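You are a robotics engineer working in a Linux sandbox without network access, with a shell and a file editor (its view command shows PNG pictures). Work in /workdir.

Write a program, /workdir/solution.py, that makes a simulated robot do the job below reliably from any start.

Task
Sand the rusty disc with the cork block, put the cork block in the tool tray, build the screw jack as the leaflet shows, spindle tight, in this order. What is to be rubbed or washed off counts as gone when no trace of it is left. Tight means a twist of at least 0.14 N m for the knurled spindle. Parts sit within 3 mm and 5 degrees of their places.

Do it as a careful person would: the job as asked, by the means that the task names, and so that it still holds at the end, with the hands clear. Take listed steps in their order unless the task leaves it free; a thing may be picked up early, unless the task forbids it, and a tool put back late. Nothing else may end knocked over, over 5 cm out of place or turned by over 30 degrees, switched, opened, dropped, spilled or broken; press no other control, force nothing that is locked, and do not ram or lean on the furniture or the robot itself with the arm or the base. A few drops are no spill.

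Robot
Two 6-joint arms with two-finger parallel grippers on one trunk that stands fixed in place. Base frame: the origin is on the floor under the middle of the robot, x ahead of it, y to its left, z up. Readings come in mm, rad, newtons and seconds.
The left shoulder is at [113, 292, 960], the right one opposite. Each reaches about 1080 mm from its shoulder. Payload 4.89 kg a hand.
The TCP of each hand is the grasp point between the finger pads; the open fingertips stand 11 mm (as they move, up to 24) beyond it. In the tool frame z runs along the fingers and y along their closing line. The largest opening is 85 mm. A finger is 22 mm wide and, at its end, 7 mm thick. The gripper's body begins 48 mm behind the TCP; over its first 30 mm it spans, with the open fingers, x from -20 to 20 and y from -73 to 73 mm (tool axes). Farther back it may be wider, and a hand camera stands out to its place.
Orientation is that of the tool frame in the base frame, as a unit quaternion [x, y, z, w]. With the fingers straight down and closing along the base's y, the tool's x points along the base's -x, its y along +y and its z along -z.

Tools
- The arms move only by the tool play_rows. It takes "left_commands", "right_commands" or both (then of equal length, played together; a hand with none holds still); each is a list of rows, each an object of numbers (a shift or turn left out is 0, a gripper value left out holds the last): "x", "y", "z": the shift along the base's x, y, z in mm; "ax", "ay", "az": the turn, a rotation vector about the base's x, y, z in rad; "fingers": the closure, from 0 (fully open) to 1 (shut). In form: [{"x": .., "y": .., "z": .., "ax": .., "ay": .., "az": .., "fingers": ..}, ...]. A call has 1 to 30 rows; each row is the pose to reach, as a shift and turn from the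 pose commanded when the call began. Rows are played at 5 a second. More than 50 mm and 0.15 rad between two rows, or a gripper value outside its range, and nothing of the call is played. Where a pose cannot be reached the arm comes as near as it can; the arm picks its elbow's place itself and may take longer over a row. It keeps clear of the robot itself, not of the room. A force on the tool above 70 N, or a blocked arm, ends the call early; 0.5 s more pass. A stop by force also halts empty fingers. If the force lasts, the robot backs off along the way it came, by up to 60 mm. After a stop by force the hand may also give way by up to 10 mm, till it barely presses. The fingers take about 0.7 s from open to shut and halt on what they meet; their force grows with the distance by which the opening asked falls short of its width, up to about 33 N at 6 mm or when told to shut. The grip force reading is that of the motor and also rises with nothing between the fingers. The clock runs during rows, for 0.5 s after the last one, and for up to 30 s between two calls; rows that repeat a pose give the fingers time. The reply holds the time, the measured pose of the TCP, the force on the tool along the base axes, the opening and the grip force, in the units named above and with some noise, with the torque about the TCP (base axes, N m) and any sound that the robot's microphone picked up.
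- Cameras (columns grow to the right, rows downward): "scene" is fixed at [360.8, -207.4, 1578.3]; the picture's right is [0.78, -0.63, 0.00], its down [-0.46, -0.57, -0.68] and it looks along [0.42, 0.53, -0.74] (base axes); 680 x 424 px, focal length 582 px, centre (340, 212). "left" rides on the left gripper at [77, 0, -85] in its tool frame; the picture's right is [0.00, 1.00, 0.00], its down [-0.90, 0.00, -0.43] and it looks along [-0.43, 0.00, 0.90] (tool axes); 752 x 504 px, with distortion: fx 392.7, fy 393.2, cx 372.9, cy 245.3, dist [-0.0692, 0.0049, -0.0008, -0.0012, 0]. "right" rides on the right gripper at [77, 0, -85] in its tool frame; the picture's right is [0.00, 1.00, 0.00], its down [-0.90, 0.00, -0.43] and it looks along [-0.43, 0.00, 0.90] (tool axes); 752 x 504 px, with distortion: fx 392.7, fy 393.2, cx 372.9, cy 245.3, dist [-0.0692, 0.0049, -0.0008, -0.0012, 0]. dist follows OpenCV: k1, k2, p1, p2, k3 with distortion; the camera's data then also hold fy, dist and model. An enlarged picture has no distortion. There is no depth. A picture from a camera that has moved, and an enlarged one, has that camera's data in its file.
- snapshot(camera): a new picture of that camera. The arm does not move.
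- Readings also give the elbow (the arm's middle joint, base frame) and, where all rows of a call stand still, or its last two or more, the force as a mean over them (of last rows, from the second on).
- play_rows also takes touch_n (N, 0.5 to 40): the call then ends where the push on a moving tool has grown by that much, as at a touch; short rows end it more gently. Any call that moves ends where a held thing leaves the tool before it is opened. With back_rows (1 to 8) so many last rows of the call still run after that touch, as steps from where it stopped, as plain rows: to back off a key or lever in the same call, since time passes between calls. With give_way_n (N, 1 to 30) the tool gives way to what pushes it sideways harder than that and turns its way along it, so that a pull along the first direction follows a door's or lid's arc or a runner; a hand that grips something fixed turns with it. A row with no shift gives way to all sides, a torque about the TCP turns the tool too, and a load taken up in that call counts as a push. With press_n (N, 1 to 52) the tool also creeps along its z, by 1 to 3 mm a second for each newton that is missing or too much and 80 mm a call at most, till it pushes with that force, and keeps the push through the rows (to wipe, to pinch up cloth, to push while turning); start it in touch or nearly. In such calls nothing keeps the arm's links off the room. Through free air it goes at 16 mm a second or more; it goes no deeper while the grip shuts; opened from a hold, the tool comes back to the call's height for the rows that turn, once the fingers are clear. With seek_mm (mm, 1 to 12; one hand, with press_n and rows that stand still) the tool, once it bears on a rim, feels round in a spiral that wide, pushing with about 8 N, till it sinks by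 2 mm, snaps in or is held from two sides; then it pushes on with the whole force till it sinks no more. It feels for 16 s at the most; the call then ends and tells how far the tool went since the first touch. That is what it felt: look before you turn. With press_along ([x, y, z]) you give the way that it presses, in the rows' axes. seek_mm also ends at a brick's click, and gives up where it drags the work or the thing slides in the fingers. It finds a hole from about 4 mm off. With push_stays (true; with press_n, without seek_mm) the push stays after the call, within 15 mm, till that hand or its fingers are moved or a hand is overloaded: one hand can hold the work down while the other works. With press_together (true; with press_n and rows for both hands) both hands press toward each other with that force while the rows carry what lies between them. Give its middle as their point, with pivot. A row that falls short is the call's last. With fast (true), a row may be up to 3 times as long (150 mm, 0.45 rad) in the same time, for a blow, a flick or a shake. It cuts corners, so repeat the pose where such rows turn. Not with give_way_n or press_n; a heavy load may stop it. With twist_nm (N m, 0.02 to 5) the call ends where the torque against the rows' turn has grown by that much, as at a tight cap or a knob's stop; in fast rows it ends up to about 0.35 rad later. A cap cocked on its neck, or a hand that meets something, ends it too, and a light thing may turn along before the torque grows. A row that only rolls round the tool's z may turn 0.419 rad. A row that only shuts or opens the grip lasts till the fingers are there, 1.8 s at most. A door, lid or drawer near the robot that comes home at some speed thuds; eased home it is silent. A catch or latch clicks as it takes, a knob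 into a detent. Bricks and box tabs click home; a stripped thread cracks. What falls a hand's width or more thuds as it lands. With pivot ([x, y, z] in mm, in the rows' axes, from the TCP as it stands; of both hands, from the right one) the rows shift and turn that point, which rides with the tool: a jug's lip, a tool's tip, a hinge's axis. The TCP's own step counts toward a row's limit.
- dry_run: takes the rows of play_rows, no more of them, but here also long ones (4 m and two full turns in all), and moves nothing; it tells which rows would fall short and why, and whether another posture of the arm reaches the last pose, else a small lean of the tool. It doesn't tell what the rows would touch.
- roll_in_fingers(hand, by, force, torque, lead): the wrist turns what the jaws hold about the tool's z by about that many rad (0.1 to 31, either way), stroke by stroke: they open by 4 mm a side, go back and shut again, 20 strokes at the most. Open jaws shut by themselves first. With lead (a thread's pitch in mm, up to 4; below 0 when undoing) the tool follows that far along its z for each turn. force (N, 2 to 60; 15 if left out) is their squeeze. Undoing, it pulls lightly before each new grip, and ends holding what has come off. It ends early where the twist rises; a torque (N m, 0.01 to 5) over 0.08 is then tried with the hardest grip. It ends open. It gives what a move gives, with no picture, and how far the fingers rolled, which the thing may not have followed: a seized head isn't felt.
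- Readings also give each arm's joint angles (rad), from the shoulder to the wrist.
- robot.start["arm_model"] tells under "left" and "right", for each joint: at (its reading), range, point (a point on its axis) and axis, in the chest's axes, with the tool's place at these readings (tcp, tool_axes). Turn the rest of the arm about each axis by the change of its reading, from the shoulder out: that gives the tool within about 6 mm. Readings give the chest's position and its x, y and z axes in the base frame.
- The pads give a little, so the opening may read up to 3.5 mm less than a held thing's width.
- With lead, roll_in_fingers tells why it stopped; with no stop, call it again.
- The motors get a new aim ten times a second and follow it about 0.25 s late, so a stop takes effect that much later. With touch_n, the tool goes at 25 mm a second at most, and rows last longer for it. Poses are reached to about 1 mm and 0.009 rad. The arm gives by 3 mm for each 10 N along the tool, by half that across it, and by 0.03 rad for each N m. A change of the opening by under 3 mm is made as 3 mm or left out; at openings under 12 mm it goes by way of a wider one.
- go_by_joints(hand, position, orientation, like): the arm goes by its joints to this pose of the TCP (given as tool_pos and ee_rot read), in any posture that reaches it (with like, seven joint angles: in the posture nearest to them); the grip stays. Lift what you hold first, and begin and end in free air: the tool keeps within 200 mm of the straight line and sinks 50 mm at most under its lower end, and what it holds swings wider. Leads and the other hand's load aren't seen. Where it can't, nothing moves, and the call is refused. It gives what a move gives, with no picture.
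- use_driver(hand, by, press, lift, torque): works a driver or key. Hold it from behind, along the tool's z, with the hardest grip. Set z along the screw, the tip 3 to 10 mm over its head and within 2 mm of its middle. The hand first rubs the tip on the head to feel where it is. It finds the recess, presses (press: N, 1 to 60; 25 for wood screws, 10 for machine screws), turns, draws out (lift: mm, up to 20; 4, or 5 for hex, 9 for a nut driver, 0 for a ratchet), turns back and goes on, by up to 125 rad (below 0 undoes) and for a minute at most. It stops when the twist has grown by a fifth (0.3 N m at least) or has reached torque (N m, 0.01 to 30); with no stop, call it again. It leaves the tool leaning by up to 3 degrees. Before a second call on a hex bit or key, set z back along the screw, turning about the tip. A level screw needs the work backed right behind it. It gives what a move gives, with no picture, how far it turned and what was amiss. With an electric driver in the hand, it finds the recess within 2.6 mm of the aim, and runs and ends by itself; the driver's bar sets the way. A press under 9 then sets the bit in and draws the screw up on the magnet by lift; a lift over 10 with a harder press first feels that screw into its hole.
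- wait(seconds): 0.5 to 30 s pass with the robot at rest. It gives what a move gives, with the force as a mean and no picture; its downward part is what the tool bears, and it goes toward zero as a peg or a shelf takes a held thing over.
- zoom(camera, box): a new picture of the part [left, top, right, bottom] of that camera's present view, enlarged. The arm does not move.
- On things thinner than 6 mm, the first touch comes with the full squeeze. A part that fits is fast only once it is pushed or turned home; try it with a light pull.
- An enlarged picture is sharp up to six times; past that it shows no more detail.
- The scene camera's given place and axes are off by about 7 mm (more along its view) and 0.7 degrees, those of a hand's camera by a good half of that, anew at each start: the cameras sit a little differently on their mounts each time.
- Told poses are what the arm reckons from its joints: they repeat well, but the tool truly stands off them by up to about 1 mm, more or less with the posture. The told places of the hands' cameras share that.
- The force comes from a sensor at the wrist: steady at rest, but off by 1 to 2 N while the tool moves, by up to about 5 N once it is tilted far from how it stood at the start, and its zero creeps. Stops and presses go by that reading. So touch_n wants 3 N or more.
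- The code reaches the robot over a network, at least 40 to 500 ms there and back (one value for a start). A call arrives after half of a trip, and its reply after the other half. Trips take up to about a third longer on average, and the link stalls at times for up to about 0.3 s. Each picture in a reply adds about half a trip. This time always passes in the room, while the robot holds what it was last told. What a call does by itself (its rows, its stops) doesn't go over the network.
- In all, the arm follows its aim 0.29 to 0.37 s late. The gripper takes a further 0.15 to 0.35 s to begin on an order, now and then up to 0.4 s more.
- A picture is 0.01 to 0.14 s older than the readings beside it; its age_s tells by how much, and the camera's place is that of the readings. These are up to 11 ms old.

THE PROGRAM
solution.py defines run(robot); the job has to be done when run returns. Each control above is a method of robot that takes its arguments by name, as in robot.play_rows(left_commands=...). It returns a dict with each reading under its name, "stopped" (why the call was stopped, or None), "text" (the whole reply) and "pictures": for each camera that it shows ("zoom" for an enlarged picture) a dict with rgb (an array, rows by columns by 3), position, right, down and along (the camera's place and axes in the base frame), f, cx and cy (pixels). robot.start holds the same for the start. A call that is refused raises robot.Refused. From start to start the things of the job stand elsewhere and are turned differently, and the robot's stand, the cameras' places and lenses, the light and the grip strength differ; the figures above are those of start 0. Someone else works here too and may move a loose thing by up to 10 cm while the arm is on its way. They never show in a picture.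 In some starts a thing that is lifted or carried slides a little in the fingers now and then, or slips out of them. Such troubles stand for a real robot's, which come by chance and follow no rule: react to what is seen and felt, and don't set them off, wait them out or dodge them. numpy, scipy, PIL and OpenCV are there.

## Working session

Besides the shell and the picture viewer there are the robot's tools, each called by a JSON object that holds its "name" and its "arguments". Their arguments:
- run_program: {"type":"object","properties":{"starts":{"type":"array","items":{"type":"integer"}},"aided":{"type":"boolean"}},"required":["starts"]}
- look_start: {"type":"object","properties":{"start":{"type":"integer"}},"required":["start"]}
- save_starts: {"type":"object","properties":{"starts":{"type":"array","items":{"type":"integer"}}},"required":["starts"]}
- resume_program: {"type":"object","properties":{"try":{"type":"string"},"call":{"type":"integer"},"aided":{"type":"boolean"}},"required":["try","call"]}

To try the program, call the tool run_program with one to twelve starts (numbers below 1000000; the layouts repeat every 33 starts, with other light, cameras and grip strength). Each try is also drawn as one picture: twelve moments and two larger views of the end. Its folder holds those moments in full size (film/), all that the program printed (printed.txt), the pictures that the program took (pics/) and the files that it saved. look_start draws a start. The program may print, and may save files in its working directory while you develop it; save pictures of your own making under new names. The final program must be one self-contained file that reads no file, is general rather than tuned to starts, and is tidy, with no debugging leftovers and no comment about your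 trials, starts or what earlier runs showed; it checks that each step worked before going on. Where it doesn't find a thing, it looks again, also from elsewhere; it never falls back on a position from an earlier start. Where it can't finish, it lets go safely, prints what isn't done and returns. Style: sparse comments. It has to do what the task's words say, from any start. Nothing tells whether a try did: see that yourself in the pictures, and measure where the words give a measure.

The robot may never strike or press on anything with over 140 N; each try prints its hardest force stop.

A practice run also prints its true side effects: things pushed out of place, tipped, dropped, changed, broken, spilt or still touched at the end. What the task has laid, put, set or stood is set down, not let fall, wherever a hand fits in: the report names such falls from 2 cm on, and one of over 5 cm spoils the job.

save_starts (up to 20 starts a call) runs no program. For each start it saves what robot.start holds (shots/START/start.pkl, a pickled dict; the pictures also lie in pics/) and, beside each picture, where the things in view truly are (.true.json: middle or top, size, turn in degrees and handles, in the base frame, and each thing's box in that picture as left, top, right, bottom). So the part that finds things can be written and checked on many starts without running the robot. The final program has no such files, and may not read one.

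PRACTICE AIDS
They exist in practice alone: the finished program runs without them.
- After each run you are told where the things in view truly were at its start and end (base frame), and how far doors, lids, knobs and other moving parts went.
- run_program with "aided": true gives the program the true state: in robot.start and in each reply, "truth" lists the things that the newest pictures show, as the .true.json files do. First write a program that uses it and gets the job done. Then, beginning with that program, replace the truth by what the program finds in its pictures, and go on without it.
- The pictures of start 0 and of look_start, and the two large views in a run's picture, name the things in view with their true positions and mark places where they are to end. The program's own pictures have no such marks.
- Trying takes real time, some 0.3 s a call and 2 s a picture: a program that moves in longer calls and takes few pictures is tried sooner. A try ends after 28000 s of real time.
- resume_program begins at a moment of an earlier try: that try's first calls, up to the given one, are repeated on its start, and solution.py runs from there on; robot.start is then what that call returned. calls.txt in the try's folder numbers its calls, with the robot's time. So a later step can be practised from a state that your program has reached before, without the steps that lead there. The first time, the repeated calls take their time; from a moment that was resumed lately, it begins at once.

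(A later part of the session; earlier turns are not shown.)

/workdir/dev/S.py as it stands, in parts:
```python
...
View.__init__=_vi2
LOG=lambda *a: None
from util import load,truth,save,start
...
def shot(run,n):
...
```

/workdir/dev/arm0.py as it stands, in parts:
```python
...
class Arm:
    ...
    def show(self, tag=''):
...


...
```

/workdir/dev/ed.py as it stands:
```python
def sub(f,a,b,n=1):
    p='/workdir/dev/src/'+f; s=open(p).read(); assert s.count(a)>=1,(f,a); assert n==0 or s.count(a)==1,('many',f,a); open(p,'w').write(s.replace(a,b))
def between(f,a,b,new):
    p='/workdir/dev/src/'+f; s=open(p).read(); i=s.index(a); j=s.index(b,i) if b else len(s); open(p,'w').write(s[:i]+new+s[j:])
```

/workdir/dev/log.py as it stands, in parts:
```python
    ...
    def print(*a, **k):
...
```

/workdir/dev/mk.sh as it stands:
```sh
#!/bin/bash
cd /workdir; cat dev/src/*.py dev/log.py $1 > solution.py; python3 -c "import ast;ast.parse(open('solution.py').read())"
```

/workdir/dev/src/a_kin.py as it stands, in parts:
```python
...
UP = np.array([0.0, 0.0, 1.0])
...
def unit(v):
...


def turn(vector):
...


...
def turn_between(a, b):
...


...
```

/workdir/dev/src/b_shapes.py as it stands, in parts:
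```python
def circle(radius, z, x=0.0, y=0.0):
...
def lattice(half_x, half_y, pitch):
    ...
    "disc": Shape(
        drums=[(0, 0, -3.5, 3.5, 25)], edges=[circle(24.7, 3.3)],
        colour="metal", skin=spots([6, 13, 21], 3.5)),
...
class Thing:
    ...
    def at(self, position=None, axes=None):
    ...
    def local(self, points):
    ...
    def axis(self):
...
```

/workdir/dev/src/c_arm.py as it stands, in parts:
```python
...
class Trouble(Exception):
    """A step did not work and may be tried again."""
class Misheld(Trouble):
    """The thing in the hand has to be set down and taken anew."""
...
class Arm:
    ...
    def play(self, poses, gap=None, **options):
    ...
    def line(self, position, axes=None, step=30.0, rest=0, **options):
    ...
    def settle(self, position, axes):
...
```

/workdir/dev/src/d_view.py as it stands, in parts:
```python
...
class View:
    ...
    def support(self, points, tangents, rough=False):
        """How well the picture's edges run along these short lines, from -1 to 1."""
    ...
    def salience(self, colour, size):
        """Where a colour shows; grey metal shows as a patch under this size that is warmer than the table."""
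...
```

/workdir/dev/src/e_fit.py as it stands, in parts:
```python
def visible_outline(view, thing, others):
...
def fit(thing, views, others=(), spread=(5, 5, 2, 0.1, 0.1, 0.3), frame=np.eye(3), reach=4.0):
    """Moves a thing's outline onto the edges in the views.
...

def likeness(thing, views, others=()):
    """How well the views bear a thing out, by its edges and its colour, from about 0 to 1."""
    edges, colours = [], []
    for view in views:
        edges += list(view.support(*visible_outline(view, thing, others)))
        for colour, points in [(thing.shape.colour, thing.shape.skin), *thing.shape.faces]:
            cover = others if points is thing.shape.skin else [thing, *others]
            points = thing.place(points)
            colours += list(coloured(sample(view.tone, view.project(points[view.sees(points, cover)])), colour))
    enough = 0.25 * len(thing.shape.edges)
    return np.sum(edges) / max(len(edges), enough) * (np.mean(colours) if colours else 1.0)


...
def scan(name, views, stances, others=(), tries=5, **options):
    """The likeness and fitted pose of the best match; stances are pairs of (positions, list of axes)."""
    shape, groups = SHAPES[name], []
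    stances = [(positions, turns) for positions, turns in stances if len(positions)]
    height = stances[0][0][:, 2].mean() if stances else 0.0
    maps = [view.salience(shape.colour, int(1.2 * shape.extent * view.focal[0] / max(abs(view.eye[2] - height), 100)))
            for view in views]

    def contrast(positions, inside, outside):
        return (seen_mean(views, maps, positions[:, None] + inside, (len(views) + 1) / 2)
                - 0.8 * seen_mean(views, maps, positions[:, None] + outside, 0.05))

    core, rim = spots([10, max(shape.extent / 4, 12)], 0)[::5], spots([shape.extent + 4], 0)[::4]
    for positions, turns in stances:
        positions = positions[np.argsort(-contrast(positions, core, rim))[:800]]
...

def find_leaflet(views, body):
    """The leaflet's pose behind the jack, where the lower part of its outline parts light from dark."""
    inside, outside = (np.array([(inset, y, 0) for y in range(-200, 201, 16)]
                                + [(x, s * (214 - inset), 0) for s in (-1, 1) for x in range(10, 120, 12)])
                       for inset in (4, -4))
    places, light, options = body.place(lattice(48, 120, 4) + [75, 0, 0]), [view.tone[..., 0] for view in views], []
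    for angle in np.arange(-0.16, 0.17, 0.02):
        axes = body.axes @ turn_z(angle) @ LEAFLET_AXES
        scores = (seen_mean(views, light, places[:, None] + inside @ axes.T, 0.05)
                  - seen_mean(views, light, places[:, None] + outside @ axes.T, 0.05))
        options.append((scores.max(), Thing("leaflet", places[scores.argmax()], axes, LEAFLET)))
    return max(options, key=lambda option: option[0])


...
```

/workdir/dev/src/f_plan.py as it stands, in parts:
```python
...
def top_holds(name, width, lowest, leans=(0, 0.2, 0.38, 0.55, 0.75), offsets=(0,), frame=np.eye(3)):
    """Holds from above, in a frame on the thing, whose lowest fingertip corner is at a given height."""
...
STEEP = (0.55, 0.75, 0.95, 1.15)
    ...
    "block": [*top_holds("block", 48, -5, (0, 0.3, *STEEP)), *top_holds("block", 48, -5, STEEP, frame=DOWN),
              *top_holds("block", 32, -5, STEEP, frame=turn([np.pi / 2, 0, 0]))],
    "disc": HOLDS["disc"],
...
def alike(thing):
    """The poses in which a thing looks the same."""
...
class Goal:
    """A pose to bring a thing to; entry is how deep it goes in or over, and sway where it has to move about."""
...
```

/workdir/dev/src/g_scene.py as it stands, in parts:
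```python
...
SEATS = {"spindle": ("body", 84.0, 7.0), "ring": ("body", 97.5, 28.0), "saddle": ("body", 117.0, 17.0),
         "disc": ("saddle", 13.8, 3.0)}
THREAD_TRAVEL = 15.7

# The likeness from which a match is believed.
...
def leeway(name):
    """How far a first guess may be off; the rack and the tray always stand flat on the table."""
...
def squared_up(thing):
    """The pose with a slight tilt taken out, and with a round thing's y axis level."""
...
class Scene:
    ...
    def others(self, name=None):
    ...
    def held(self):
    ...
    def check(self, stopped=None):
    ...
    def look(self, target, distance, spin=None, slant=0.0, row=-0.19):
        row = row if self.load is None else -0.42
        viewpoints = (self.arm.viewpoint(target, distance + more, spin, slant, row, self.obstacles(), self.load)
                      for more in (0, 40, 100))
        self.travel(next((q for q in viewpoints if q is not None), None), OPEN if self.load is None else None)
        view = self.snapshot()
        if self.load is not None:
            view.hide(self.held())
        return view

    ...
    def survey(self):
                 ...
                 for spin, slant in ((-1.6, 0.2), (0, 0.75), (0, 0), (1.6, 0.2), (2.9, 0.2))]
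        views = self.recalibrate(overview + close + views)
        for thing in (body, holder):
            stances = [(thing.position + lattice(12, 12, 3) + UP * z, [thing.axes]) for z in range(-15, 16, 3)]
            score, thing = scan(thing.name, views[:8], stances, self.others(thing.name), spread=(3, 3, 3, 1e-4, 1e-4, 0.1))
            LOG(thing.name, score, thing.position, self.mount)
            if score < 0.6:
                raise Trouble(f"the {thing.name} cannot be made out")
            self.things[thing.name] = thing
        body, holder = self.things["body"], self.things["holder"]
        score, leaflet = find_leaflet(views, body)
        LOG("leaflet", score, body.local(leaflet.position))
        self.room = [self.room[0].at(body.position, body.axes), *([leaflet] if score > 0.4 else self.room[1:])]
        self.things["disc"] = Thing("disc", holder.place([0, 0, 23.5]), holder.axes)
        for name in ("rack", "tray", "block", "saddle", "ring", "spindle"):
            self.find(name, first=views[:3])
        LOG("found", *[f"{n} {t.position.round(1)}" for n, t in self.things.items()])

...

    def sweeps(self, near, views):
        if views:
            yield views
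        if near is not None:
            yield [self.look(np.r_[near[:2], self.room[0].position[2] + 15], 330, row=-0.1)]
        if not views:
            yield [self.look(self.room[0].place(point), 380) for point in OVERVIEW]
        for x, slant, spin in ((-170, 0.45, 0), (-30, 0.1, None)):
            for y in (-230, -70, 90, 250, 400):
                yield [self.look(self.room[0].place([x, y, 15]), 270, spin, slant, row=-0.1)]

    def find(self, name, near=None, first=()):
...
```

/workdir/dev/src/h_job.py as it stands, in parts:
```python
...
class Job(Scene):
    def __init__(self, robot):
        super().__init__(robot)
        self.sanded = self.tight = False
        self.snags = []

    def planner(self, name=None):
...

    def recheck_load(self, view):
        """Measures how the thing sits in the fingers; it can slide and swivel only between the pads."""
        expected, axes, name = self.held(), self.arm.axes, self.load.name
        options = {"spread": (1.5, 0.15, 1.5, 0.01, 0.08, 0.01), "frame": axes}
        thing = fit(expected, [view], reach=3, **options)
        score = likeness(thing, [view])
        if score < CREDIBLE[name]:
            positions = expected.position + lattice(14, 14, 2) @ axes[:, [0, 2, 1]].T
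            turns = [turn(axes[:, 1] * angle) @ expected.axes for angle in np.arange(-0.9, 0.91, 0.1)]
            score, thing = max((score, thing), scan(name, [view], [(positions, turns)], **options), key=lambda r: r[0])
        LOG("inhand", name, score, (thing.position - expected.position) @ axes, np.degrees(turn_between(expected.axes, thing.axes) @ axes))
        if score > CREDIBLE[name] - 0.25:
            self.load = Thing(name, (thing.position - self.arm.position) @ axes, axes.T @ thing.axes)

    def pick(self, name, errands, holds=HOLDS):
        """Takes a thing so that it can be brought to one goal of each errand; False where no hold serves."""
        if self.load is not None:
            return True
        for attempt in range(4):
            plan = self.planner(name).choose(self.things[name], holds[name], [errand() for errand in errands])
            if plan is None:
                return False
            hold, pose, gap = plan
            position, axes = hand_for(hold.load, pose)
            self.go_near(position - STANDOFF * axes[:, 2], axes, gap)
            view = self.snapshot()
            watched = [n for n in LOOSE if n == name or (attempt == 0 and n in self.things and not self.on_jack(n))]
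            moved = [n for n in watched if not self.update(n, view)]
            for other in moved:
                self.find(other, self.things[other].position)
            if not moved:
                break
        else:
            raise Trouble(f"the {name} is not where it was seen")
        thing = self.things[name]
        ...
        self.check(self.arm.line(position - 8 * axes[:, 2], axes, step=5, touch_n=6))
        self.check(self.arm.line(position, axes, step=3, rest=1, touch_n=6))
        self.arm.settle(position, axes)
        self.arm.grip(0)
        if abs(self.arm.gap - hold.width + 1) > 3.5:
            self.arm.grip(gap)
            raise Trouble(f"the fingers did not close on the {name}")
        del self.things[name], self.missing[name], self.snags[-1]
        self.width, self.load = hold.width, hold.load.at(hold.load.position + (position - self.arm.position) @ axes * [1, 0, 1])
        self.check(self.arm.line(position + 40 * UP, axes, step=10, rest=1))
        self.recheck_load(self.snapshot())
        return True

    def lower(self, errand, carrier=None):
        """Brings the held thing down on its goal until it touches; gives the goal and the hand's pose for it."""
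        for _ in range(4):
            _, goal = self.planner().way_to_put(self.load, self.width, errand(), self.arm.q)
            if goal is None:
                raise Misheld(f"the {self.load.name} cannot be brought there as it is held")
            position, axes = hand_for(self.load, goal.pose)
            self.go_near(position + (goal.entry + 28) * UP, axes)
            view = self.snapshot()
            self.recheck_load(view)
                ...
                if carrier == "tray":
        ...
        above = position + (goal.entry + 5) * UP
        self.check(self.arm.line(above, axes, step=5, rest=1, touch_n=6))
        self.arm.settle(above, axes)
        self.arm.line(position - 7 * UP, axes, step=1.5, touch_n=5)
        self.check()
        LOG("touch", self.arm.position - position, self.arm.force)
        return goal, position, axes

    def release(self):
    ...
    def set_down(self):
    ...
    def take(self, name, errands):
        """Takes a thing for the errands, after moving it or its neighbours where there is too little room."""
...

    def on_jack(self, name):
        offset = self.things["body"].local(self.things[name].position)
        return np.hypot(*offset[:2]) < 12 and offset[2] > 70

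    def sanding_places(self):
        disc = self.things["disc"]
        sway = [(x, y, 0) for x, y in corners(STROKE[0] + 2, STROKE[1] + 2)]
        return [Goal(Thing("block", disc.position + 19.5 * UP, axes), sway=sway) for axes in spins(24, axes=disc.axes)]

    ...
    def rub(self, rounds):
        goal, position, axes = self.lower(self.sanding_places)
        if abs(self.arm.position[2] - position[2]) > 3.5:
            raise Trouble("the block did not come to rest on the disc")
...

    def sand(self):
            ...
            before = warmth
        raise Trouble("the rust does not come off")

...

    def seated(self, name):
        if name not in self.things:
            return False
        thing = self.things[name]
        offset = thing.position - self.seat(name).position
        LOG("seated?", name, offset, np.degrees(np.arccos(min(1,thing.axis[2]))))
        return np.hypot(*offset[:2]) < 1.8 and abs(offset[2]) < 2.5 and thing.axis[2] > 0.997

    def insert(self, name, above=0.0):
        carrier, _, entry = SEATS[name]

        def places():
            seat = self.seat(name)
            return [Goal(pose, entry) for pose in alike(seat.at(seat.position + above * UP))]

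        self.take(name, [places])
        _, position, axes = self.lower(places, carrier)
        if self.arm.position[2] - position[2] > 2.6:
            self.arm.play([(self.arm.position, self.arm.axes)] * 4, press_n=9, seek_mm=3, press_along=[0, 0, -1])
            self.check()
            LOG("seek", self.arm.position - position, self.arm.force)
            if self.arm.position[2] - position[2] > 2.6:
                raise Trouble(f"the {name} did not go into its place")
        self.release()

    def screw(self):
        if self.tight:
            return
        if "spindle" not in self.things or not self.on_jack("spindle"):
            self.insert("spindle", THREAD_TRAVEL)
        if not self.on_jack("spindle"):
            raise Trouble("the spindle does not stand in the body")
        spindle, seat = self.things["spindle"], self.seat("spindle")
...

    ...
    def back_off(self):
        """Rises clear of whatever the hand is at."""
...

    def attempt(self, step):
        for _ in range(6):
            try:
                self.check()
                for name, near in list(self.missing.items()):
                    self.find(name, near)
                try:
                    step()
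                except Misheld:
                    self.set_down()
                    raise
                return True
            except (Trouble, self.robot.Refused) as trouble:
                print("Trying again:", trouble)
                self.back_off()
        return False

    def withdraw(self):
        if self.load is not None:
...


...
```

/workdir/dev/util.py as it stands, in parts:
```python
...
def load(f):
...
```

View /workdir/dev/m.png

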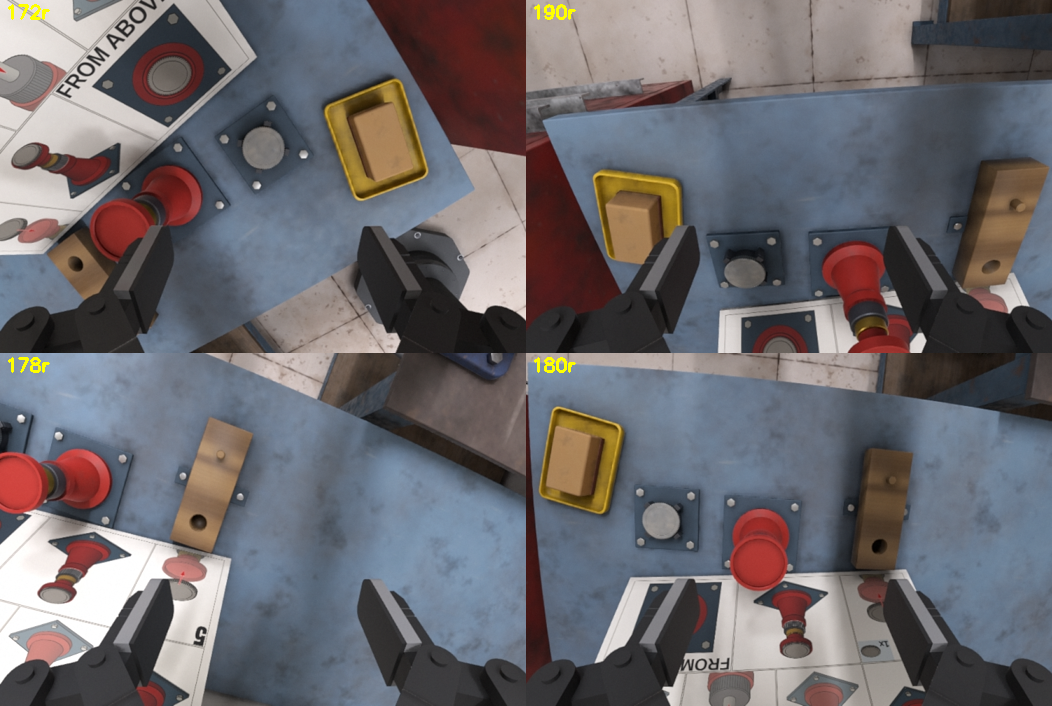

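```bash
cd /workdir/dev && python3 - <<'E'
from ed import *
sub('e_fit.py','''view.salience(shape.colour, int(1.2 * shape.extent * view.focal[0] / max(abs(view.eye[2] - height), 100)))
            for view in views]''','''view.salience(shape.colour, int(52 * view.focal[0] / max(view.eye[2] - height, 100))) for view in views]''')
sub('e_fit.py','''def likeness(thing, views, others=()):
    """How well the views bear a thing out, by its edges and its colour, from about 0 to 1."""''','''def likeness(thing, views, others=(), share=0.25):
    """How well the views bear a thing out, from about 0 to 1; that share of its edges has to show."""''')
sub('e_fit.py','''    enough = 0.25 * len(thing.shape.edges)
    return np.sum(edges) / max(len(edges), enough) *''','''    return np.sum(edges) / max(len(edges), share * len(thing.shape.edges)) *''')
between('h_job.py','    def recheck_load(','    def pick(','''    def recheck_load(self, view):
        """Notes where the thing has slid or swivelled between the pads by more than the camera errs."""
        expected, axes = self.held(), self.arm.axes
        options = {"spread": (4, 0.3, 4, 0.01, 0.15, 0.01), "frame": axes}
        positions = expected.position + lattice(16, 16, 2) @ axes[:, [0, 2, 1]].T
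        turns = [turn(axes[:, 1] * angle) @ expected.axes for angle in np.arange(-0.8, 0.81, 0.1)]
        near = fit(expected, [view], reach=3, **options)
        far = scan(expected.name, [view], [(positions, turns)], **options)[1]
        scores = [likeness(thing, [view], share=0.15) for thing in (near, far)]
        thing = fit(far if scores[1] > scores[0] + 0.12 else near, [view], reach=1.5, **options)
        shift, ray = thing.position - expected.position, unit(expected.position - view.eye)
        errors = [shift @ ray / 3, np.linalg.norm(np.cross(shift, ray)) / 1.3,
                  np.linalg.norm(turn_between(expected.axes, thing.axes)) / 0.058]
        LOG("inhand", expected.name, *scores, np.array(errors), shift @ axes, np.degrees(turn_between(expected.axes, thing.axes) @ axes)[1])
        if max(scores) > 0.4 and np.abs(errors).max() > 1:
            self.load = Thing(thing.name, (thing.position - self.arm.position) @ axes, axes.T @ thing.axes)

''')
E
cat > t20.py <<'E'
from S import *
import re
rng=np.random.default_rng(int(sys.argv[1]))
class A: pass
J=Job.__new__(Job); J.arm=A()
last=[]
import builtins
def LOG(*a): last[:]=a
res={}
for d in sorted(glob.glob('/workdir/runs/01[67]_start*'))[int(sys.argv[1])::2]:
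    log=open(d+'/log.txt').read().split('\n'); ref=None;k=0
    for l in log:
        if ' pick ' in l: ref=None;k=0
        m=re.match(r'\[(\d+)\] inhand (\w+)',l)
        if not m: continue
        k+=1
        if k>2: continue
        v,st=shot(d+'/s',int(m[1])); J.arm.position,J.arm.axes=st['pos'],st['axes']
        if ref is None: ref=Thing(*st['load'])
        J.load=ref; t0=time.time(); J.recheck_load(v); dt=time.time()-t0
        if J.load is not ref: print('changed',d[-11:],m[1],*last[1:])
        p=ref.at(ref.position+rng.uniform(-9,9,3)*[1,0,1],turn([0,rng.uniform(-.3,.3),0])@ref.axes); J.load=p; J.recheck_load(v)
        e=np.linalg.norm(J.load.position-ref.position); a=np.degrees(np.linalg.norm(turn_between(J.load.axes,ref.axes)))
        res.setdefault(m[2],[]).append((e,a,dt))
        if e>3.5 or a>5: print('  miss',d[-11:],m[1],m[2],round(e,1),round(a,1),'from',p.position-ref.position,np.degrees(turn_between(ref.axes,p.axes))[1].round(),*np.round(last[2:4],2))
for n,r in res.items(): print(n,len(r),np.median(r,0),np.max(r,0))
E
cd ..; (python3 dev/t20.py 0 > dev/a.txt 2>&1 & python3 dev/t20.py 1 > dev/b.txt 2>&1; wait; cat dev/a.txt dev/b.txt)
```

```text
  miss /016_start0 37 spindle 4.7 3.5 from [ 2.47  0.   -8.26] -17.0
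changed /016_start0 39
  miss /016_start0 39 spindle 4.7 3.4 from [5.64 0.   1.92] 8.0
  miss /016_start0 197 disc 1.9 5.4 from [-1.95  0.   -4.91] 4.0
  miss 016_start13 41 block 5.8 9.0 from [-7.49  0.    5.17] -9.0
  miss 016_start13 43 block 6.0 36.2 from [ 6.78  0.   -2.95] -12.0
changed 016_start13 123
  miss 016_start13 123 block 3.2 179.8 from [-0.89  0.   -4.85] -15.0
changed 016_start13 125
  miss 016_start13 125 block 3.1 179.9 from [-1.72  0.   -7.37] 3.0
  miss /016_start3 92 spindle 1.5 19.2 from [2.16 0.   8.08] -1.0
  miss /016_start3 116 spindle 3.9 9.3 from [-1.54  0.    3.8 ] 15.0
  miss 017_start13 41 block 12.6 35.7 from [3.95 0.   4.64] 0.0
  miss 017_start13 43 block 9.9 14.9 from [7.72 0.   6.14] -15.0
  miss 017_start13 90 spindle 6.9 20.3 from [-2.8   0.    8.39] 2.0
  miss 017_start13 174 saddle 4.4 11.5 from [-1.68  0.   -8.22] 11.0
changed 017_start13 200
  miss 017_start13 200 disc 2.1 64.4 from [7.99 0.   6.57] -15.0
  miss 017_start21 88 spindle 4.9 13.0 from [ 6.86  0.   -2.8 ] 17.0
  miss 017_start21 90 spindle 11.9 6.1 from [-3.31  0.    6.84] 11.0
  miss 017_start21 200 saddle 6.0 1.8 from [-8.88  0.    8.61] 3.0
  miss 017_start24 37 block 3.5 3.1 from [-7.87  0.   -7.42] -4.0
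  miss 017_start24 88 spindle 4.4 7.2 from [ 6.64  0.   -0.06] -12.0
  miss 017_start24 146 saddle 5.3 1.8 from [-5.45  0.   -0.2 ] 17.0
changed 017_start24 172
  miss 017_start26 88 spindle 4.2 8.1 from [-2.48  0.    0.75] -13.0
  miss 017_start26 149 saddle 5.2 4.1 from [0.07 0.   7.45] -1.0
  miss 017_start26 197 disc 1.1 5.1 from [-6.79  0.    3.31] 11.0
  miss 017_start29 36 block 7.7 19.7 from [ 7.14  0.   -8.28] 7.0
  miss 017_start29 38 block 1.4 10.8 from [1.24 0.   0.58] 11.0
spindle 23 [1.93 2.57 0.27] [11.93 20.31  0.28]
block 18 [2.48 3.1  0.17] [ 12.64 179.88   0.17]
ring 14 [0.46 1.24 0.17] [1.4  4.12 0.17]
saddle 14 [1.39 1.51 0.27] [ 5.98 11.47  0.28]
disc 16 [1.91 2.11 0.15] [ 2.45 64.4   0.16]
  miss /016_start1 84 spindle 4.2 30.7 from [-3.06  0.   -3.54] -2.0
  miss /016_start2 38 block 8.7 18.0 from [-5.55  0.   -5.56] -14.0
changed /016_start2 173
  miss /016_start2 173 disc 2.1 65.4 from [5.96 0.   5.86] -12.0
changed /016_start8 42
  miss /016_start8 89 spindle 1.5 36.4 from [-7.09  0.   -2.15] 8.0
  miss /016_start8 153 ring 3.7 1.5 from [-2.23  0.    2.97] -2.0
  miss /016_start8 202 disc 1.6 5.6 from [8.49 0.   5.24] 9.0
  miss 017_start16 103 spindle 6.0 0.7 from [ 0.11  0.   -3.69] 9.0
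changed 017_start16 105
  miss 017_start16 105 spindle 15.4 10.8 from [0.46 0.   8.37] -3.0
  miss 017_start16 214 disc 3.6 2.0 from [ 4.47  0.   -5.23] 14.0
changed 017_start25 229
  miss 017_start25 229 disc 1.1 14.6 from [-0.88  0.    8.17] 10.0
changed 017_start25 231
  miss 017_start25 231 disc 1.0 7.1 from [3.09 0.   7.9 ] -16.0
  miss 017_start25 256 disc 1.4 56.5 from [-4.31  0.   -3.81] -14.0
  miss 017_start28 88 spindle 2.0 9.0 from [-0.66  0.   -3.3 ] -16.0
  miss 017_start28 147 saddle 4.7 1.1 from [-2.89  0.   -1.46] -14.0
  miss 017_start28 149 saddle 3.8 2.0 from [ 7.68  0.   -6.9 ] -13.0
  miss 017_start28 174 disc 1.6 5.9 from [-8.42  0.    5.16] 14.0
changed 017_start30 36
  miss 017_start30 36 block 2.6 28.6 from [ 3.07  0.   -6.05] -16.0
changed 017_start30 38
  miss 017_start30 38 block 5.8 18.0 from [-7.82  0.    2.62] 15.0
block 14 [1.44 1.75 0.17] [ 8.72 28.61  0.19]
spindle 16 [1.71 1.22 0.27] [15.44 36.36  0.28]
ring 12 [0.66 1.18 0.17] [3.71 4.24 0.17]
saddle 12 [1.83 1.17 0.26] [4.71 2.36 0.28]
disc 20 [1.55 2.13 0.15] [ 3.57 65.39  0.15]
```

```bash
cd /workdir/dev && python3 - <<'E'
from ed import *
sub('e_fit.py','''def find_leaflet(''','''def fit_in_hand(expected, view, axes):
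    """The likeness and pose of a held thing, which can only slide and swivel between the pads."""
    shifts, results = lattice(10, 10, 1.25) @ axes[:, [0, 2, 1]].T, []
    for angle in np.arange(-0.32, 0.33, 0.08):
        thing = expected.at(axes=turn(axes[:, 1] * angle) @ expected.axes)
        points, tangents = visible_outline(view, thing, [])
        merit = view.support(points + shifts[:, None], tangents, rough=True).sum(axis=1) / max(len(points), 1)
        for shift in {0, *np.argsort(-merit)[:9:3]}:
            found = thing.at(thing.position + shifts[shift] * (shift > 0))
            for reach in (2.5, 1.5):
                found = fit(found, [view], (), (4, 0.3, 4, 0.01, 0.15, 0.01), axes, reach)
            change = np.linalg.norm(found.position - expected.position) / 100
            change += np.linalg.norm(turn_between(expected.axes, found.axes)) / 3
            results.append((likeness(found, [view], share=0.15) - change, found))
    return max(results, key=lambda result: result[0])


def find_leaflet(''')
between('h_job.py','''        options = {"spread": (4, 0.3''','''        shift, ray =''','''        score, thing = fit_in_hand(expected, view, axes)
''')
sub('h_job.py','*scores, np.array','score, np.array')
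sub('h_job.py','max(scores) > 0.4','score > 0.35')
sub('b_shapes.py','edges=[circle(24.7, 3.3)],','edges=[circle(24.7, 3.3), circle(24.7, -3.3)],')
E
sed -i 's/\*np.round(last\[2:4\],2))/np.round(last[2],2))/; s/^def LOG(\*a): last\[:\]=a/def LOG(*a): last[:]=a/' t20.py
sed -i 's/^rng=/last=[]\nrng=/' t20.py; sed -i 's/^LOG=lambda \*a: None/LAST=[]\nLOG=lambda *a: LAST.__setitem__(slice(None),a)/' S.py; sed -i 's/^last=\[\]/last=LAST/; /^def LOG/d' t20.py
sed -i 's/uniform(-9,9,3)/uniform(-7,7,3)/; s/uniform(-.3,.3)/uniform(-.2,.2)/' t20.py
cd ..; (python3 dev/t20.py 0 > dev/a.txt 2>&1 & python3 dev/t20.py 1 > dev/b.txt 2>&1; wait; cat dev/a.txt dev/b.txt)
```

```text
changed /016_start0 39 spindle 0.5353926630526387 [0.96 0.79 1.1 ] [-2.58  0.14  1.65] -3.6123456888225647
changed /016_start0 195 disc 0.7371078717518514 [1.05 0.18 0.51] [-1.76 -0.25  2.59] -1.68925518472986
changed /016_start3 174 saddle 0.7526933642987934 [1.39 1.12 0.35] [-1.46  0.07  4.16] 1.1641066170869212
  miss /016_start3 174 saddle 4.5 1.1 from [-4.92  0.    5.46] 7.0 0.73
  miss /016_start3 201 disc 7.0 11.7 from [-6.43  0.    1.6 ] -11.0 0.68
changed 017_start13 174 saddle 0.7008759251002221 [1.09 0.54 0.07] [-1.35  0.03  3.06] -0.14478949529979218
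  miss 017_start13 200 disc 7.0 14.5 from [6.21 0.   5.11] -10.0 0.55
changed 017_start21 131 spindle 0.6493094356571391 [1.01 0.92 0.11] [-2.87  0.    1.56] -0.09582900872053608
  miss 017_start21 200 saddle 6.2 1.5 from [-6.91  0.    6.7 ] 2.0 0.7
changed 017_start24 172 disc 0.7494819861146903 [1.34 0.42 0.74] [-1.99 -0.26  3.52] -2.443064399223023
  miss 017_start24 172 disc 4.1 2.5 from [-6.09  0.   -1.65] -4.0 0.73
spindle 23 [1.18 0.93 1.16] [2.26 3.76 1.22]
block 18 [1.27 1.61 0.47] [2.69 4.2  0.49]
ring 14 [0.5  1.07 0.53] [2.16 1.9  0.56]
saddle 14 [2.71 0.65 1.14] [6.17 2.13 1.16]
disc 16 [2.25 1.83 0.49] [ 6.99 14.52  0.51]
changed /016_start1 106 spindle 0.6503576065678304 [1.27 0.59 0.19] [-2.98 -0.06  2.48] 0.3697442153421739
  miss /016_start1 106 spindle 4.1 0.4 from [-5.12  0.   -4.15] -5.0 0.58
  miss /016_start1 166 saddle 4.7 1.4 from [1.73 0.   1.58] 10.0 0.75
  miss /016_start2 87 spindle 4.4 3.9 from [-3.16  0.    2.04] 5.0 0.72
changed /016_start2 146 saddle 0.7084965107746719 [1.11 0.44 0.16] [-1.61 -0.27  2.95] -0.5357592114467431
changed /016_start2 148 saddle 0.7499200233980836 [1.05 0.4  0.13] [-1.47  0.01  2.84] -0.43976325683618245
  miss /016_start2 171 disc 4.9 3.3 from [2.24 0.   3.76] -7.0 0.61
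  miss /016_start8 89 spindle 1.6 5.1 from [-5.52  0.   -1.67] 5.0 0.56
changed /016_start8 116 spindle 0.693391893412522 [1.16 0.81 0.28] [-2.94 -0.3   2.1 ] 0.9304688697617803
  miss /016_start8 151 ring 4.9 7.9 from [-3.39  0.    2.77] -9.0 0.76
  miss 017_start16 188 disc 5.5 3.2 from [-4.18  0.    3.62] -3.0 0.66
  miss 017_start16 212 disc 4.1 3.8 from [-6.77  0.    6.6 ] -5.0 0.72
  miss 017_start25 122 ring 6.8 3.9 from [ 3.96  0.   -5.95] 11.0 0.75
changed 017_start25 205 disc 0.6614478073774104 [0.15 1.01 0.56] [-1.31  0.18 -0.43] -1.804070785383396
  miss 017_start25 205 disc 5.1 4.4 from [-4.98  0.   -3.13] -8.0 0.61
  miss 017_start25 207 disc 4.0 3.0 from [-6.36  0.   -4.31] 1.0 0.65
changed 017_start25 231 disc 0.8053950491022412 [0.03 0.34 1.4 ] [ 0.28 -0.12  0.34] -4.639782642678188
  miss 017_start25 231 disc 1.0 9.2 from [2.4  0.   6.14] -11.0 0.77
changed 017_start25 254 disc 0.7129051242761697 [0.54 0.58 1.5 ] [-1.6   0.03  0.78] 4.940941467535265
  miss 017_start25 254 disc 1.7 5.0 from [-5.35  0.   -5.69] 2.0 0.67
changed 017_start25 256 disc 0.6818952127202497 [1.69 0.24 1.07] [-2.94 -0.06  4.13] -3.544230499676733
  miss 017_start25 256 disc 5.8 4.7 from [-3.35  0.   -2.96] -9.0 0.66
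  miss 017_start28 123 ring 4.2 5.6 from [ 4.57  0.   -5.7 ] 11.0 0.77
  miss 017_start30 36 block 3.7 3.6 from [ 2.38  0.   -4.71] -11.0 0.8
  miss 017_start30 38 block 4.1 1.6 from [-6.08  0.    2.04] 10.0 0.74
block 14 [0.88 1.66 0.48] [4.1  3.61 0.49]
spindle 16 [1.82 0.93 1.17] [4.4  5.13 1.22]
ring 12 [0.82 1.1  0.53] [6.77 7.87 0.57]
saddle 12 [2.53 0.65 1.13] [4.73 1.41 1.22]
disc 20 [2.13 2.13 0.5 ] [5.75 9.23 0.52]
```

```bash
cd /workdir/dev && python3 - <<'E'
from ed import *
sub('b_shapes.py','edges=[circle(24.7, 3.3), circle(24.7, -3.3)],','edges=[circle(24.7, 3.3)],')
between('h_job.py','    def recheck_load(','    def pick(','''    def recheck_load(self, view):
        """Notes where the thing has slid by more than the camera errs; rounded edges make it seem farther off."""
        expected, axes = self.held(), self.arm.axes
        ray = unit(expected.position - view.eye)
        score, thing = fit_in_hand(expected.at(expected.position + 1.5 * ray), view, axes)
        shift = thing.position - 1.5 * ray - expected.position
        errors = [abs(shift @ ray) / 4.5, np.linalg.norm(np.cross(shift, ray)) / 1.6,
                  np.linalg.norm(turn_between(expected.axes, thing.axes)) / 0.08]
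        LOG("inhand", expected.name, score, np.array(errors), shift @ axes, np.degrees(turn_between(expected.axes, thing.axes) @ axes)[1])
        if score > 0.35 and max(errors) > 1:
            self.load = Thing(thing.name, self.load.position + shift @ axes, axes.T @ thing.axes)

''')
sub('e_fit.py','expected.position) / 100','expected.position) / 70')
E
cd ..; (python3 dev/t20.py 0 > dev/a.txt 2>&1 & python3 dev/t20.py 1 > dev/b.txt 2>&1; wait; cat dev/a.txt dev/b.txt)
```

```text
  miss /016_start0 173 saddle 3.7 2.3 from [-0.2   0.    6.08] -3.0 0.75
changed /016_start0 197 disc 0.7883716248862075 [0.02 0.56 1.11] [ 0.79 -0.05  0.44] -5.084519209910877
  miss /016_start3 116 spindle 3.2 9.9 from [-1.19  0.    2.96] 10.0 0.64
  miss /016_start3 176 saddle 3.6 0.8 from [-0.28  0.    4.23] 10.0 0.72
  miss 017_start13 152 ring 4.2 4.8 from [0.74 0.   4.88] -8.0 0.78
  miss 017_start13 200 disc 1.6 6.8 from [6.21 0.   5.11] -10.0 0.6
  miss 017_start21 200 saddle 4.4 2.0 from [-6.91  0.    6.7 ] 2.0 0.66
changed 017_start21 227 disc 0.7841842901139191 [0.2  0.93 1.26] [1.69 0.36 0.18] -5.79255587089534
  miss 017_start21 227 disc 2.2 5.1 from [-0.    0.   -4.52] -3.0 0.76
  miss 017_start24 148 saddle 3.7 2.2 from [-4.44  0.    4.21] -0.0 0.81
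changed 017_start26 197 disc 0.6948259455292807 [0.44 0.6  1.1 ] [ 1.89  0.25 -1.05] -5.054042835791826
  miss 017_start26 197 disc 1.7 5.6 from [-5.28  0.    2.58] 7.0 0.57
  miss 017_start29 148 saddle 5.3 4.0 from [ 2.75  0.   -4.54] 4.0 0.67
spindle 23 [1.47 1.09 1.12] [3.19 9.9  1.17]
block 18 [0.47 1.62 0.46] [1.67 4.2  0.47]
ring 14 [1.53 1.22 0.52] [4.16 4.78 0.53]
saddle 14 [1.34 0.97 1.11] [5.31 4.01 1.14]
disc 16 [1.03 1.81 0.38] [2.19 6.78 0.4 ]
  miss /016_start2 122 ring 4.4 5.0 from [ 4.7   0.   -3.99] 3.0 0.75
  miss /016_start2 124 ring 6.5 0.4 from [ 4.27  0.   -4.89] -0.0 0.83
  miss /016_start2 173 disc 1.2 6.3 from [4.64 0.   4.56] -8.0 0.62
  miss /016_start8 89 spindle 0.4 5.1 from [-5.52  0.   -1.67] 5.0 0.53
changed /016_start8 202 disc 0.8036075121591751 [0.17 0.94 1.28] [ 1.65 -0.31  0.21] -5.85982501133949
  miss /016_start8 202 disc 1.7 5.7 from [6.6  0.   4.08] 6.0 0.7
  miss 017_start16 164 saddle 3.7 1.9 from [-1.54  0.    1.75] 4.0 0.85
changed 017_start16 214 disc 0.6500523238963912 [0.11 0.81 1.26] [ 1.32 -0.28  0.36] -5.779651714281363
  miss 017_start16 245 disc 1.5 7.3 from [-6.76  0.    6.99] -5.0 0.64
  miss 017_start25 147 saddle 3.6 2.3 from [-6.53  0.    2.45] 2.0 0.81
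changed 017_start25 231 disc 0.7927850009479191 [0.09 0.3  1.49] [ 0.63  0.04 -0.01] -6.811631145309402
  miss 017_start25 231 disc 0.7 10.5 from [2.4  0.   6.14] -11.0 0.74
  miss 017_start28 123 ring 5.2 5.2 from [ 4.57  0.   -5.7 ] 11.0 0.77
  miss 017_start28 147 saddle 3.8 0.7 from [-2.25  0.   -1.14] -10.0 0.78
  miss 017_start28 149 saddle 3.9 0.2 from [ 5.98  0.   -5.37] -9.0 0.73
changed 017_start28 174 disc 0.7477561048530974 [0.19 0.82 1.25] [ 1.55 -0.19  0.06] -5.7435836078201055
  miss 017_start30 36 block 5.3 3.7 from [ 2.38  0.   -4.71] -11.0 0.82
block 14 [1.18 1.65 0.47] [5.32 3.69 0.48]
spindle 16 [1.23 0.99 1.13] [3.12 5.13 1.21]
ring 12 [1.69 1.27 0.51] [6.49 5.22 0.53]
saddle 12 [1.82 0.68 1.1 ] [3.94 2.33 1.16]
disc 20 [1.44 2.27 0.38] [ 3.06 10.45  0.4 ]
```

```bash
cd /workdir/dev && python3 - <<'E'
from ed import *
sub('b_shapes.py','edges=[circle(24.7, 3.3)],','edges=[circle(24.7, 3.3), circle(24.7, -3.1)],')
E
sed -i 's/^        k+=1$/        k+=1\n        if len(sys.argv)>2 and m[2]!=sys.argv[2]: continue/' t20.py
cat > t21.py <<'E'
from S import *
import re
for d in sorted(glob.glob('/workdir/runs/017_start*')):
    ns=sorted(int(os.path.basename(f)[:3]) for f in glob.glob(d+'/s/*.pkl'))
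    for l in open(d+'/log.txt'):
        m=re.match(r'\[(\d+)\] examine disc (\S+) \[([^\]]*)\]',l)
        if not m or float(m[2])<.6: continue
        n=int(m[1]); vs=[shot(d+'/s',k)[0] for k in (ns[ns.index(n)-1],n)]; st=shot(d+'/s',n)[1]; T=st['things']
        p=np.array(m[3].split(),float); t=T['disc'].at(p,np.eye(3)); oth=[x for x in T.values() if x.name!='disc']
        t=fit(t,vs,oth,leeway('disc')); s=likeness(t,vs,oth); t2=fit(squared_up(t),vs,oth,(2,2,3,1e-4,1e-4,.1),reach=2)
        o=f"{d[-7:]} {n} old {m[2]} new {s:.2f} {t.position} tilt {np.degrees(np.arccos(t.axis[2])):.1f}"
        if p[2]>850:
            oth=[t]+[x for x in oth if x.name!='saddle']; sd=fit(T['saddle'],vs,oth,(1.5,1.5,1.5,1e-4,1e-4,.1),reach=2)
            o+=f" rel old {t.position-T['saddle'].position} new {t.position-sd.position}"
        print(o)
E
cd ..; (python3 dev/t20.py 0 disc > dev/a.txt 2>&1 & python3 dev/t20.py 1 disc > dev/b.txt 2>&1; wait; cat dev/a.txt dev/b.txt); python3 dev/t21.py
```

```text
disc 16 [1.18 1.81 0.5 ] [3.03 3.83 0.52]
  miss 017_start25 205 disc 3.5 4.3 from [-4.93  0.    2.57] 7.0 0.6
changed 017_start25 231 disc 0.7927850009479191 [0.09 0.3  1.49] [ 0.63  0.04 -0.01] -6.811631145309402
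changed 017_start25 254 disc 0.7184017217333979 [0.01 0.47 1.11] [-0.55  0.   -0.51] 5.057586256005829
  miss 017_start25 254 disc 0.8 5.2 from [ 4.7   0.   -3.99] 3.0 0.66
changed 017_start25 256 disc 0.7152468054509417 [0.11 0.53 1.13] [-0.97  0.13 -0.13] 5.16932233988697
  miss 017_start25 256 disc 1.4 6.1 from [ 4.27  0.   -4.89] -0.0 0.62
disc 20 [0.84 2.18 0.5 ] [3.55 6.13 0.52]
start13 211 old 0.94 new 0.94 [870.54 260.28 870.31] tilt 1.7 rel old [ 0.31  0.44 13.36] new [ 0.16 -0.04 13.06]
start13 223 old 0.94 new 0.94 [870.51 260.11 870.53] tilt 1.0 rel old [ 0.28  0.26 13.57] new [ 0.2   0.04 13.01]
start16 201 old 0.95 new 0.93 [684.92 254.43 742.27] tilt 0.3
start16 234 old 0.94 new 0.92 [685.05 304.03 742.68] tilt 0.5
start16 258 old 0.97 new 0.98 [819.45 309.72 870.08] tilt 2.6 rel old [-0.49  0.02 13.41] new [-0.37  0.09 13.17]
start16 270 old 0.98 new 0.98 [819.61 309.72 870.39] tilt 2.5 rel old [-0.34  0.02 13.73] new [-0.35  0.11 13.15]
start21 238 old 0.96 new 0.96 [869.62 259.37 869.22] tilt 1.6 rel old [-0.12 -0.57 13.54] new [-0.21 -0.51 13.21]
start21 250 old 0.96 new 0.96 [869.78 259.43 868.97] tilt 2.0 rel old [ 0.03 -0.51 13.28] new [-0.15 -0.44 13.09]
start24 183 old 0.96 new 0.96 [870.31 261.05 869.98] tilt 1.7 rel old [ 0.07  0.52 13.82] new [ 0.19  0.33 12.94]
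start24 195 old 0.96 new 0.96 [870.42 260.92 869.96] tilt 1.8 rel old [ 0.17  0.39 13.79] new [ 0.22  0.39 13.08]
start25 194 old 0.95 new 0.93 [854.49 124.82 762.13] tilt 1.3
start25 218 old 0.94 new 0.92 [735.87 154.81 741.91] tilt 0.6
start25 243 old 0.95 new 0.92 [863.02 261.46 872.56] tilt 3.3 rel old [-7.07  1.39 16.6 ] new [-6.85  1.29 16.13]
start25 294 old 0.94 new 0.92 [737.51 255.21 741.99] tilt 0.8
start26 184 old 0.90 new 0.86 [686.22 156.42 742.92] tilt 0.2
start26 208 old 0.96 new 0.96 [820.2  260.2  870.93] tilt 1.9 rel old [-0.04 -0.05 13.64] new [-0.33  0.16 13.16]
start26 220 old 0.96 new 0.96 [820.12 260.21 871.16] tilt 0.7 rel old [-0.12 -0.04 13.87] new [-0.16  0.11 13.02]
start28 239 old 0.89 new 0.87 [683.94 305.73 742.61] tilt 1.1
start29 186 old 0.97 new 0.97 [819.82 310.26 869.92] tilt 2.3 rel old [-0.41 -0.   13.42] new [-0.5   0.03 13.07]
start29 198 old 0.97 new 0.97 [819.75 310.3  870.25] tilt 1.8 rel old [-0.49  0.04 13.76] new [-0.45  0.05 13.23]
```

```bash
cd /workdir/dev && python3 - <<'E'
from ed import *
sub('f_plan.py','''              *top_holds("block", 32, -5, STEEP, frame=turn([np.pi / 2, 0, 0]))],''','''              *[hold for s in (1, -1) for hold in top_holds("block", 32, -5, STEEP, frame=turn([s * np.pi / 2, 0, 0]))]],''')
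sub('g_scene.py','("saddle", 13.8, 3.0)}','("saddle", 13.1, 3.0)}')
sub('g_scene.py','''    def sweeps(''','''    def on_jack(self, name):
        if name not in self.things:
            return False
        offset = self.things["body"].local(self.things[name].position)
        return np.hypot(*offset[:2]) < 20 and offset[2] > 70

    def sweeps(''')
sub('g_scene.py','''        self.things[thing.name] = thing

    def examine''','''        self.things[thing.name] = thing
        if thing.name == "disc" and self.on_jack("disc") and self.on_jack("saddle"):
            spread = (1.5, 1.5, 1.5, 1e-4, 1e-4, 0.1)
            self.things["saddle"] = fit(self.things["saddle"], views, self.others("saddle"), spread, reach=2)

    def examine''')
between('h_job.py','    def on_jack(','    def sanding_places','')
sub('h_job.py','''(attempt == 0 and n in self.things and not self.on_jack(n))''','''(attempt == 0 and n in self.things and not self.on_jack(n))''')
sub('h_job.py','''        if self.load is not None:
            return True
        for attempt in range(4):''','''        for attempt in range(4):''')
sub('h_job.py','''        self.width, self.load = hold.width,''','''        self.mishaps = 0
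        self.width, self.load = hold.width,''')
sub('h_job.py','''        self.snags = []
''','''        self.snags, self.mishaps = [], 0
''')
sub('h_job.py','''        for _ in range(4):
            if self.pick(name, errands):
                return''','''        if self.load is not None and self.load.name != name:
            self.set_down()
        for _ in range(4):
            if self.load is not None or self.pick(name, errands):
                return''')
sub('h_job.py','''        self.check(self.arm.line(above, axes, step=5, rest=1, touch_n=6))
        self.arm.settle(above, axes)
        self.arm.line(position - 7 * UP, axes, step=1.5, touch_n=5)
        self.check()
''','''        if not self.arm.line(above, axes, step=5, rest=1, touch_n=6):
            self.arm.settle(above, axes)
            self.arm.line(position - 8 * UP, axes, step=1.5, touch_n=5)
        self.check()
''')
sub('h_job.py','position[2]) > 3.5:','position[2]) > 5:')
between('h_job.py','    def seated(','    def screw(','''    def seated(self, name):
        if not self.on_jack(name):
            return False
        thing = self.things[name]
        offset = thing.position - self.seat(name).position
        aside, high = (1.4, 1.0) if name == "disc" else (1.8, 2.5)
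        LOG("seated?", name, offset, np.degrees(np.arccos(min(1,thing.axis[2]))))
        return np.hypot(*offset[:2]) < aside and abs(offset[2]) < high and thing.axis[2] > 0.997

    def insert(self, name):
        carrier, _, entry = SEATS[name]

        def places():
            seat = self.seat(name)
            return [Goal(pose, entry) for pose in alike(seat.at(seat.position + LET_GO.get(name, 0) * UP))]

        self.take(name, [places])
        _, position, axes = self.lower(places, carrier)
        if self.arm.position[2] - position[2] > 2.6 and name != "disc":
            self.arm.play([(self.arm.position, self.arm.axes)] * 4, press_n=9, seek_mm=3, press_along=[0, 0, -1])
            self.check()
            LOG("seek", self.arm.position - position, self.arm.force)
        if self.arm.position[2] - position[2] > 4.5:
            raise Trouble(f"the {name} did not go into its place")
        self.release()

''')
sub('h_job.py','''        if "spindle" not in self.things or not self.on_jack("spindle"):
            self.insert("spindle", THREAD_TRAVEL)''','''        if not self.on_jack("spindle"):
            self.insert("spindle")''')
sub('g_scene.py','''THREAD_TRAVEL = 15.7
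''','''
# How far above its seat a part is let go: the spindle on the thread's start, the disc with the fingers on the rim.
LET_GO = {"spindle": 15.7, "disc": 3.2}
''')
between('h_job.py','    def attempt(','    def withdraw(','''    def attempt(self, step):
        for _ in range(8):
            try:
                self.check()
                for name, near in list(self.missing.items()):
                    self.find(name, near)
                if self.load is not None and self.mishaps > 1:
                    self.set_down()
                step()
                return True
            except (Trouble, self.robot.Refused) as trouble:
                print("Trying again:", trouble)
                self.mishaps += 2 if isinstance(trouble, Misheld) else 1
                self.back_off()
        return False

''')
sub('h_job.py','''raise Trouble("the rust does not come off")''','''raise Misheld("the rust does not come off")''')
E
cd ..; sed -i 's#d=.*#d="/workdir/runs/016_start13/s"#;t;' /dev/null; python3 dev/t17.py 2>&1 | head -14
```

```text
block
   [-0.52  0.   -0.85] [-0.43 -0.74 -0.52] 6.330129870270547 [735.37 230.62 779.89] [-1.  0.  0.] 0.96968674659729
  direct [ 0.43  0.74 -0.52]
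block
   [ 0.52  0.   -0.85] [ 0.74 -0.43 -0.52] 6.520173651925299 [735.34 180.62 779.89] [-1.  0.  0.] 0.984426736831665
  direct [-0.43 -0.74 -0.52]
block
  direct [-0.46 -0.72 -0.52]
saddle
   [ 0.46  0.79 -0.41] [ 0.62  0.36 -0.7 ] 6.238929854219998 [735.37 230.62 765.69] [-0.93  0.    0.36] 1.3871796131134033
  direct [-0.56 -0.26 -0.78]
saddle
  direct [-0.41 -0.64 -0.65]
saddlesed: couldn't edit /dev/null: not a regular file
```

```bash
cd /workdir && dev/mk.sh; grep -h "rust" runs/017_start*/log.txt | cut -c1-120 | head -30
```

```text
[54] rust [0.14 0.18 0.21 0.23] False
[66] rust [0.14 0.18 0.21 0.22] [-0.01  0.    0.01  0.02]
[49] rust [0.08 0.11 0.14 0.15] False
[61] rust [0.08 0.11 0.14 0.15] [-0.01 -0.    0.    0.01]
[52] rust [0.09 0.12 0.15 0.16] False
[64] rust [0.09 0.12 0.14 0.16] [-0.01  0.    0.01  0.01]
[50] rust [0.04 0.08 0.11 0.13] False
[62] rust [0.05 0.08 0.11 0.13] [-0.01 -0.    0.01  0.01]
[50] rust [0.03 0.07 0.09 0.11] False
[62] rust [0.03 0.07 0.1  0.11] [-0.   -0.    0.    0.01]
[50] rust [0.07 0.11 0.14 0.15] False
[62] rust [0.08 0.11 0.14 0.16] [-0.01 -0.    0.01  0.02]
[49] rust [0.14 0.18 0.21 0.22] False
[61] rust [0.14 0.18 0.21 0.22] [-0.01  0.    0.    0.01]
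[49] rust [0.16 0.18 0.21 0.23] False
[61] rust [0.16 0.18 0.21 0.22] [-0.01 -0.    0.01  0.02]
```

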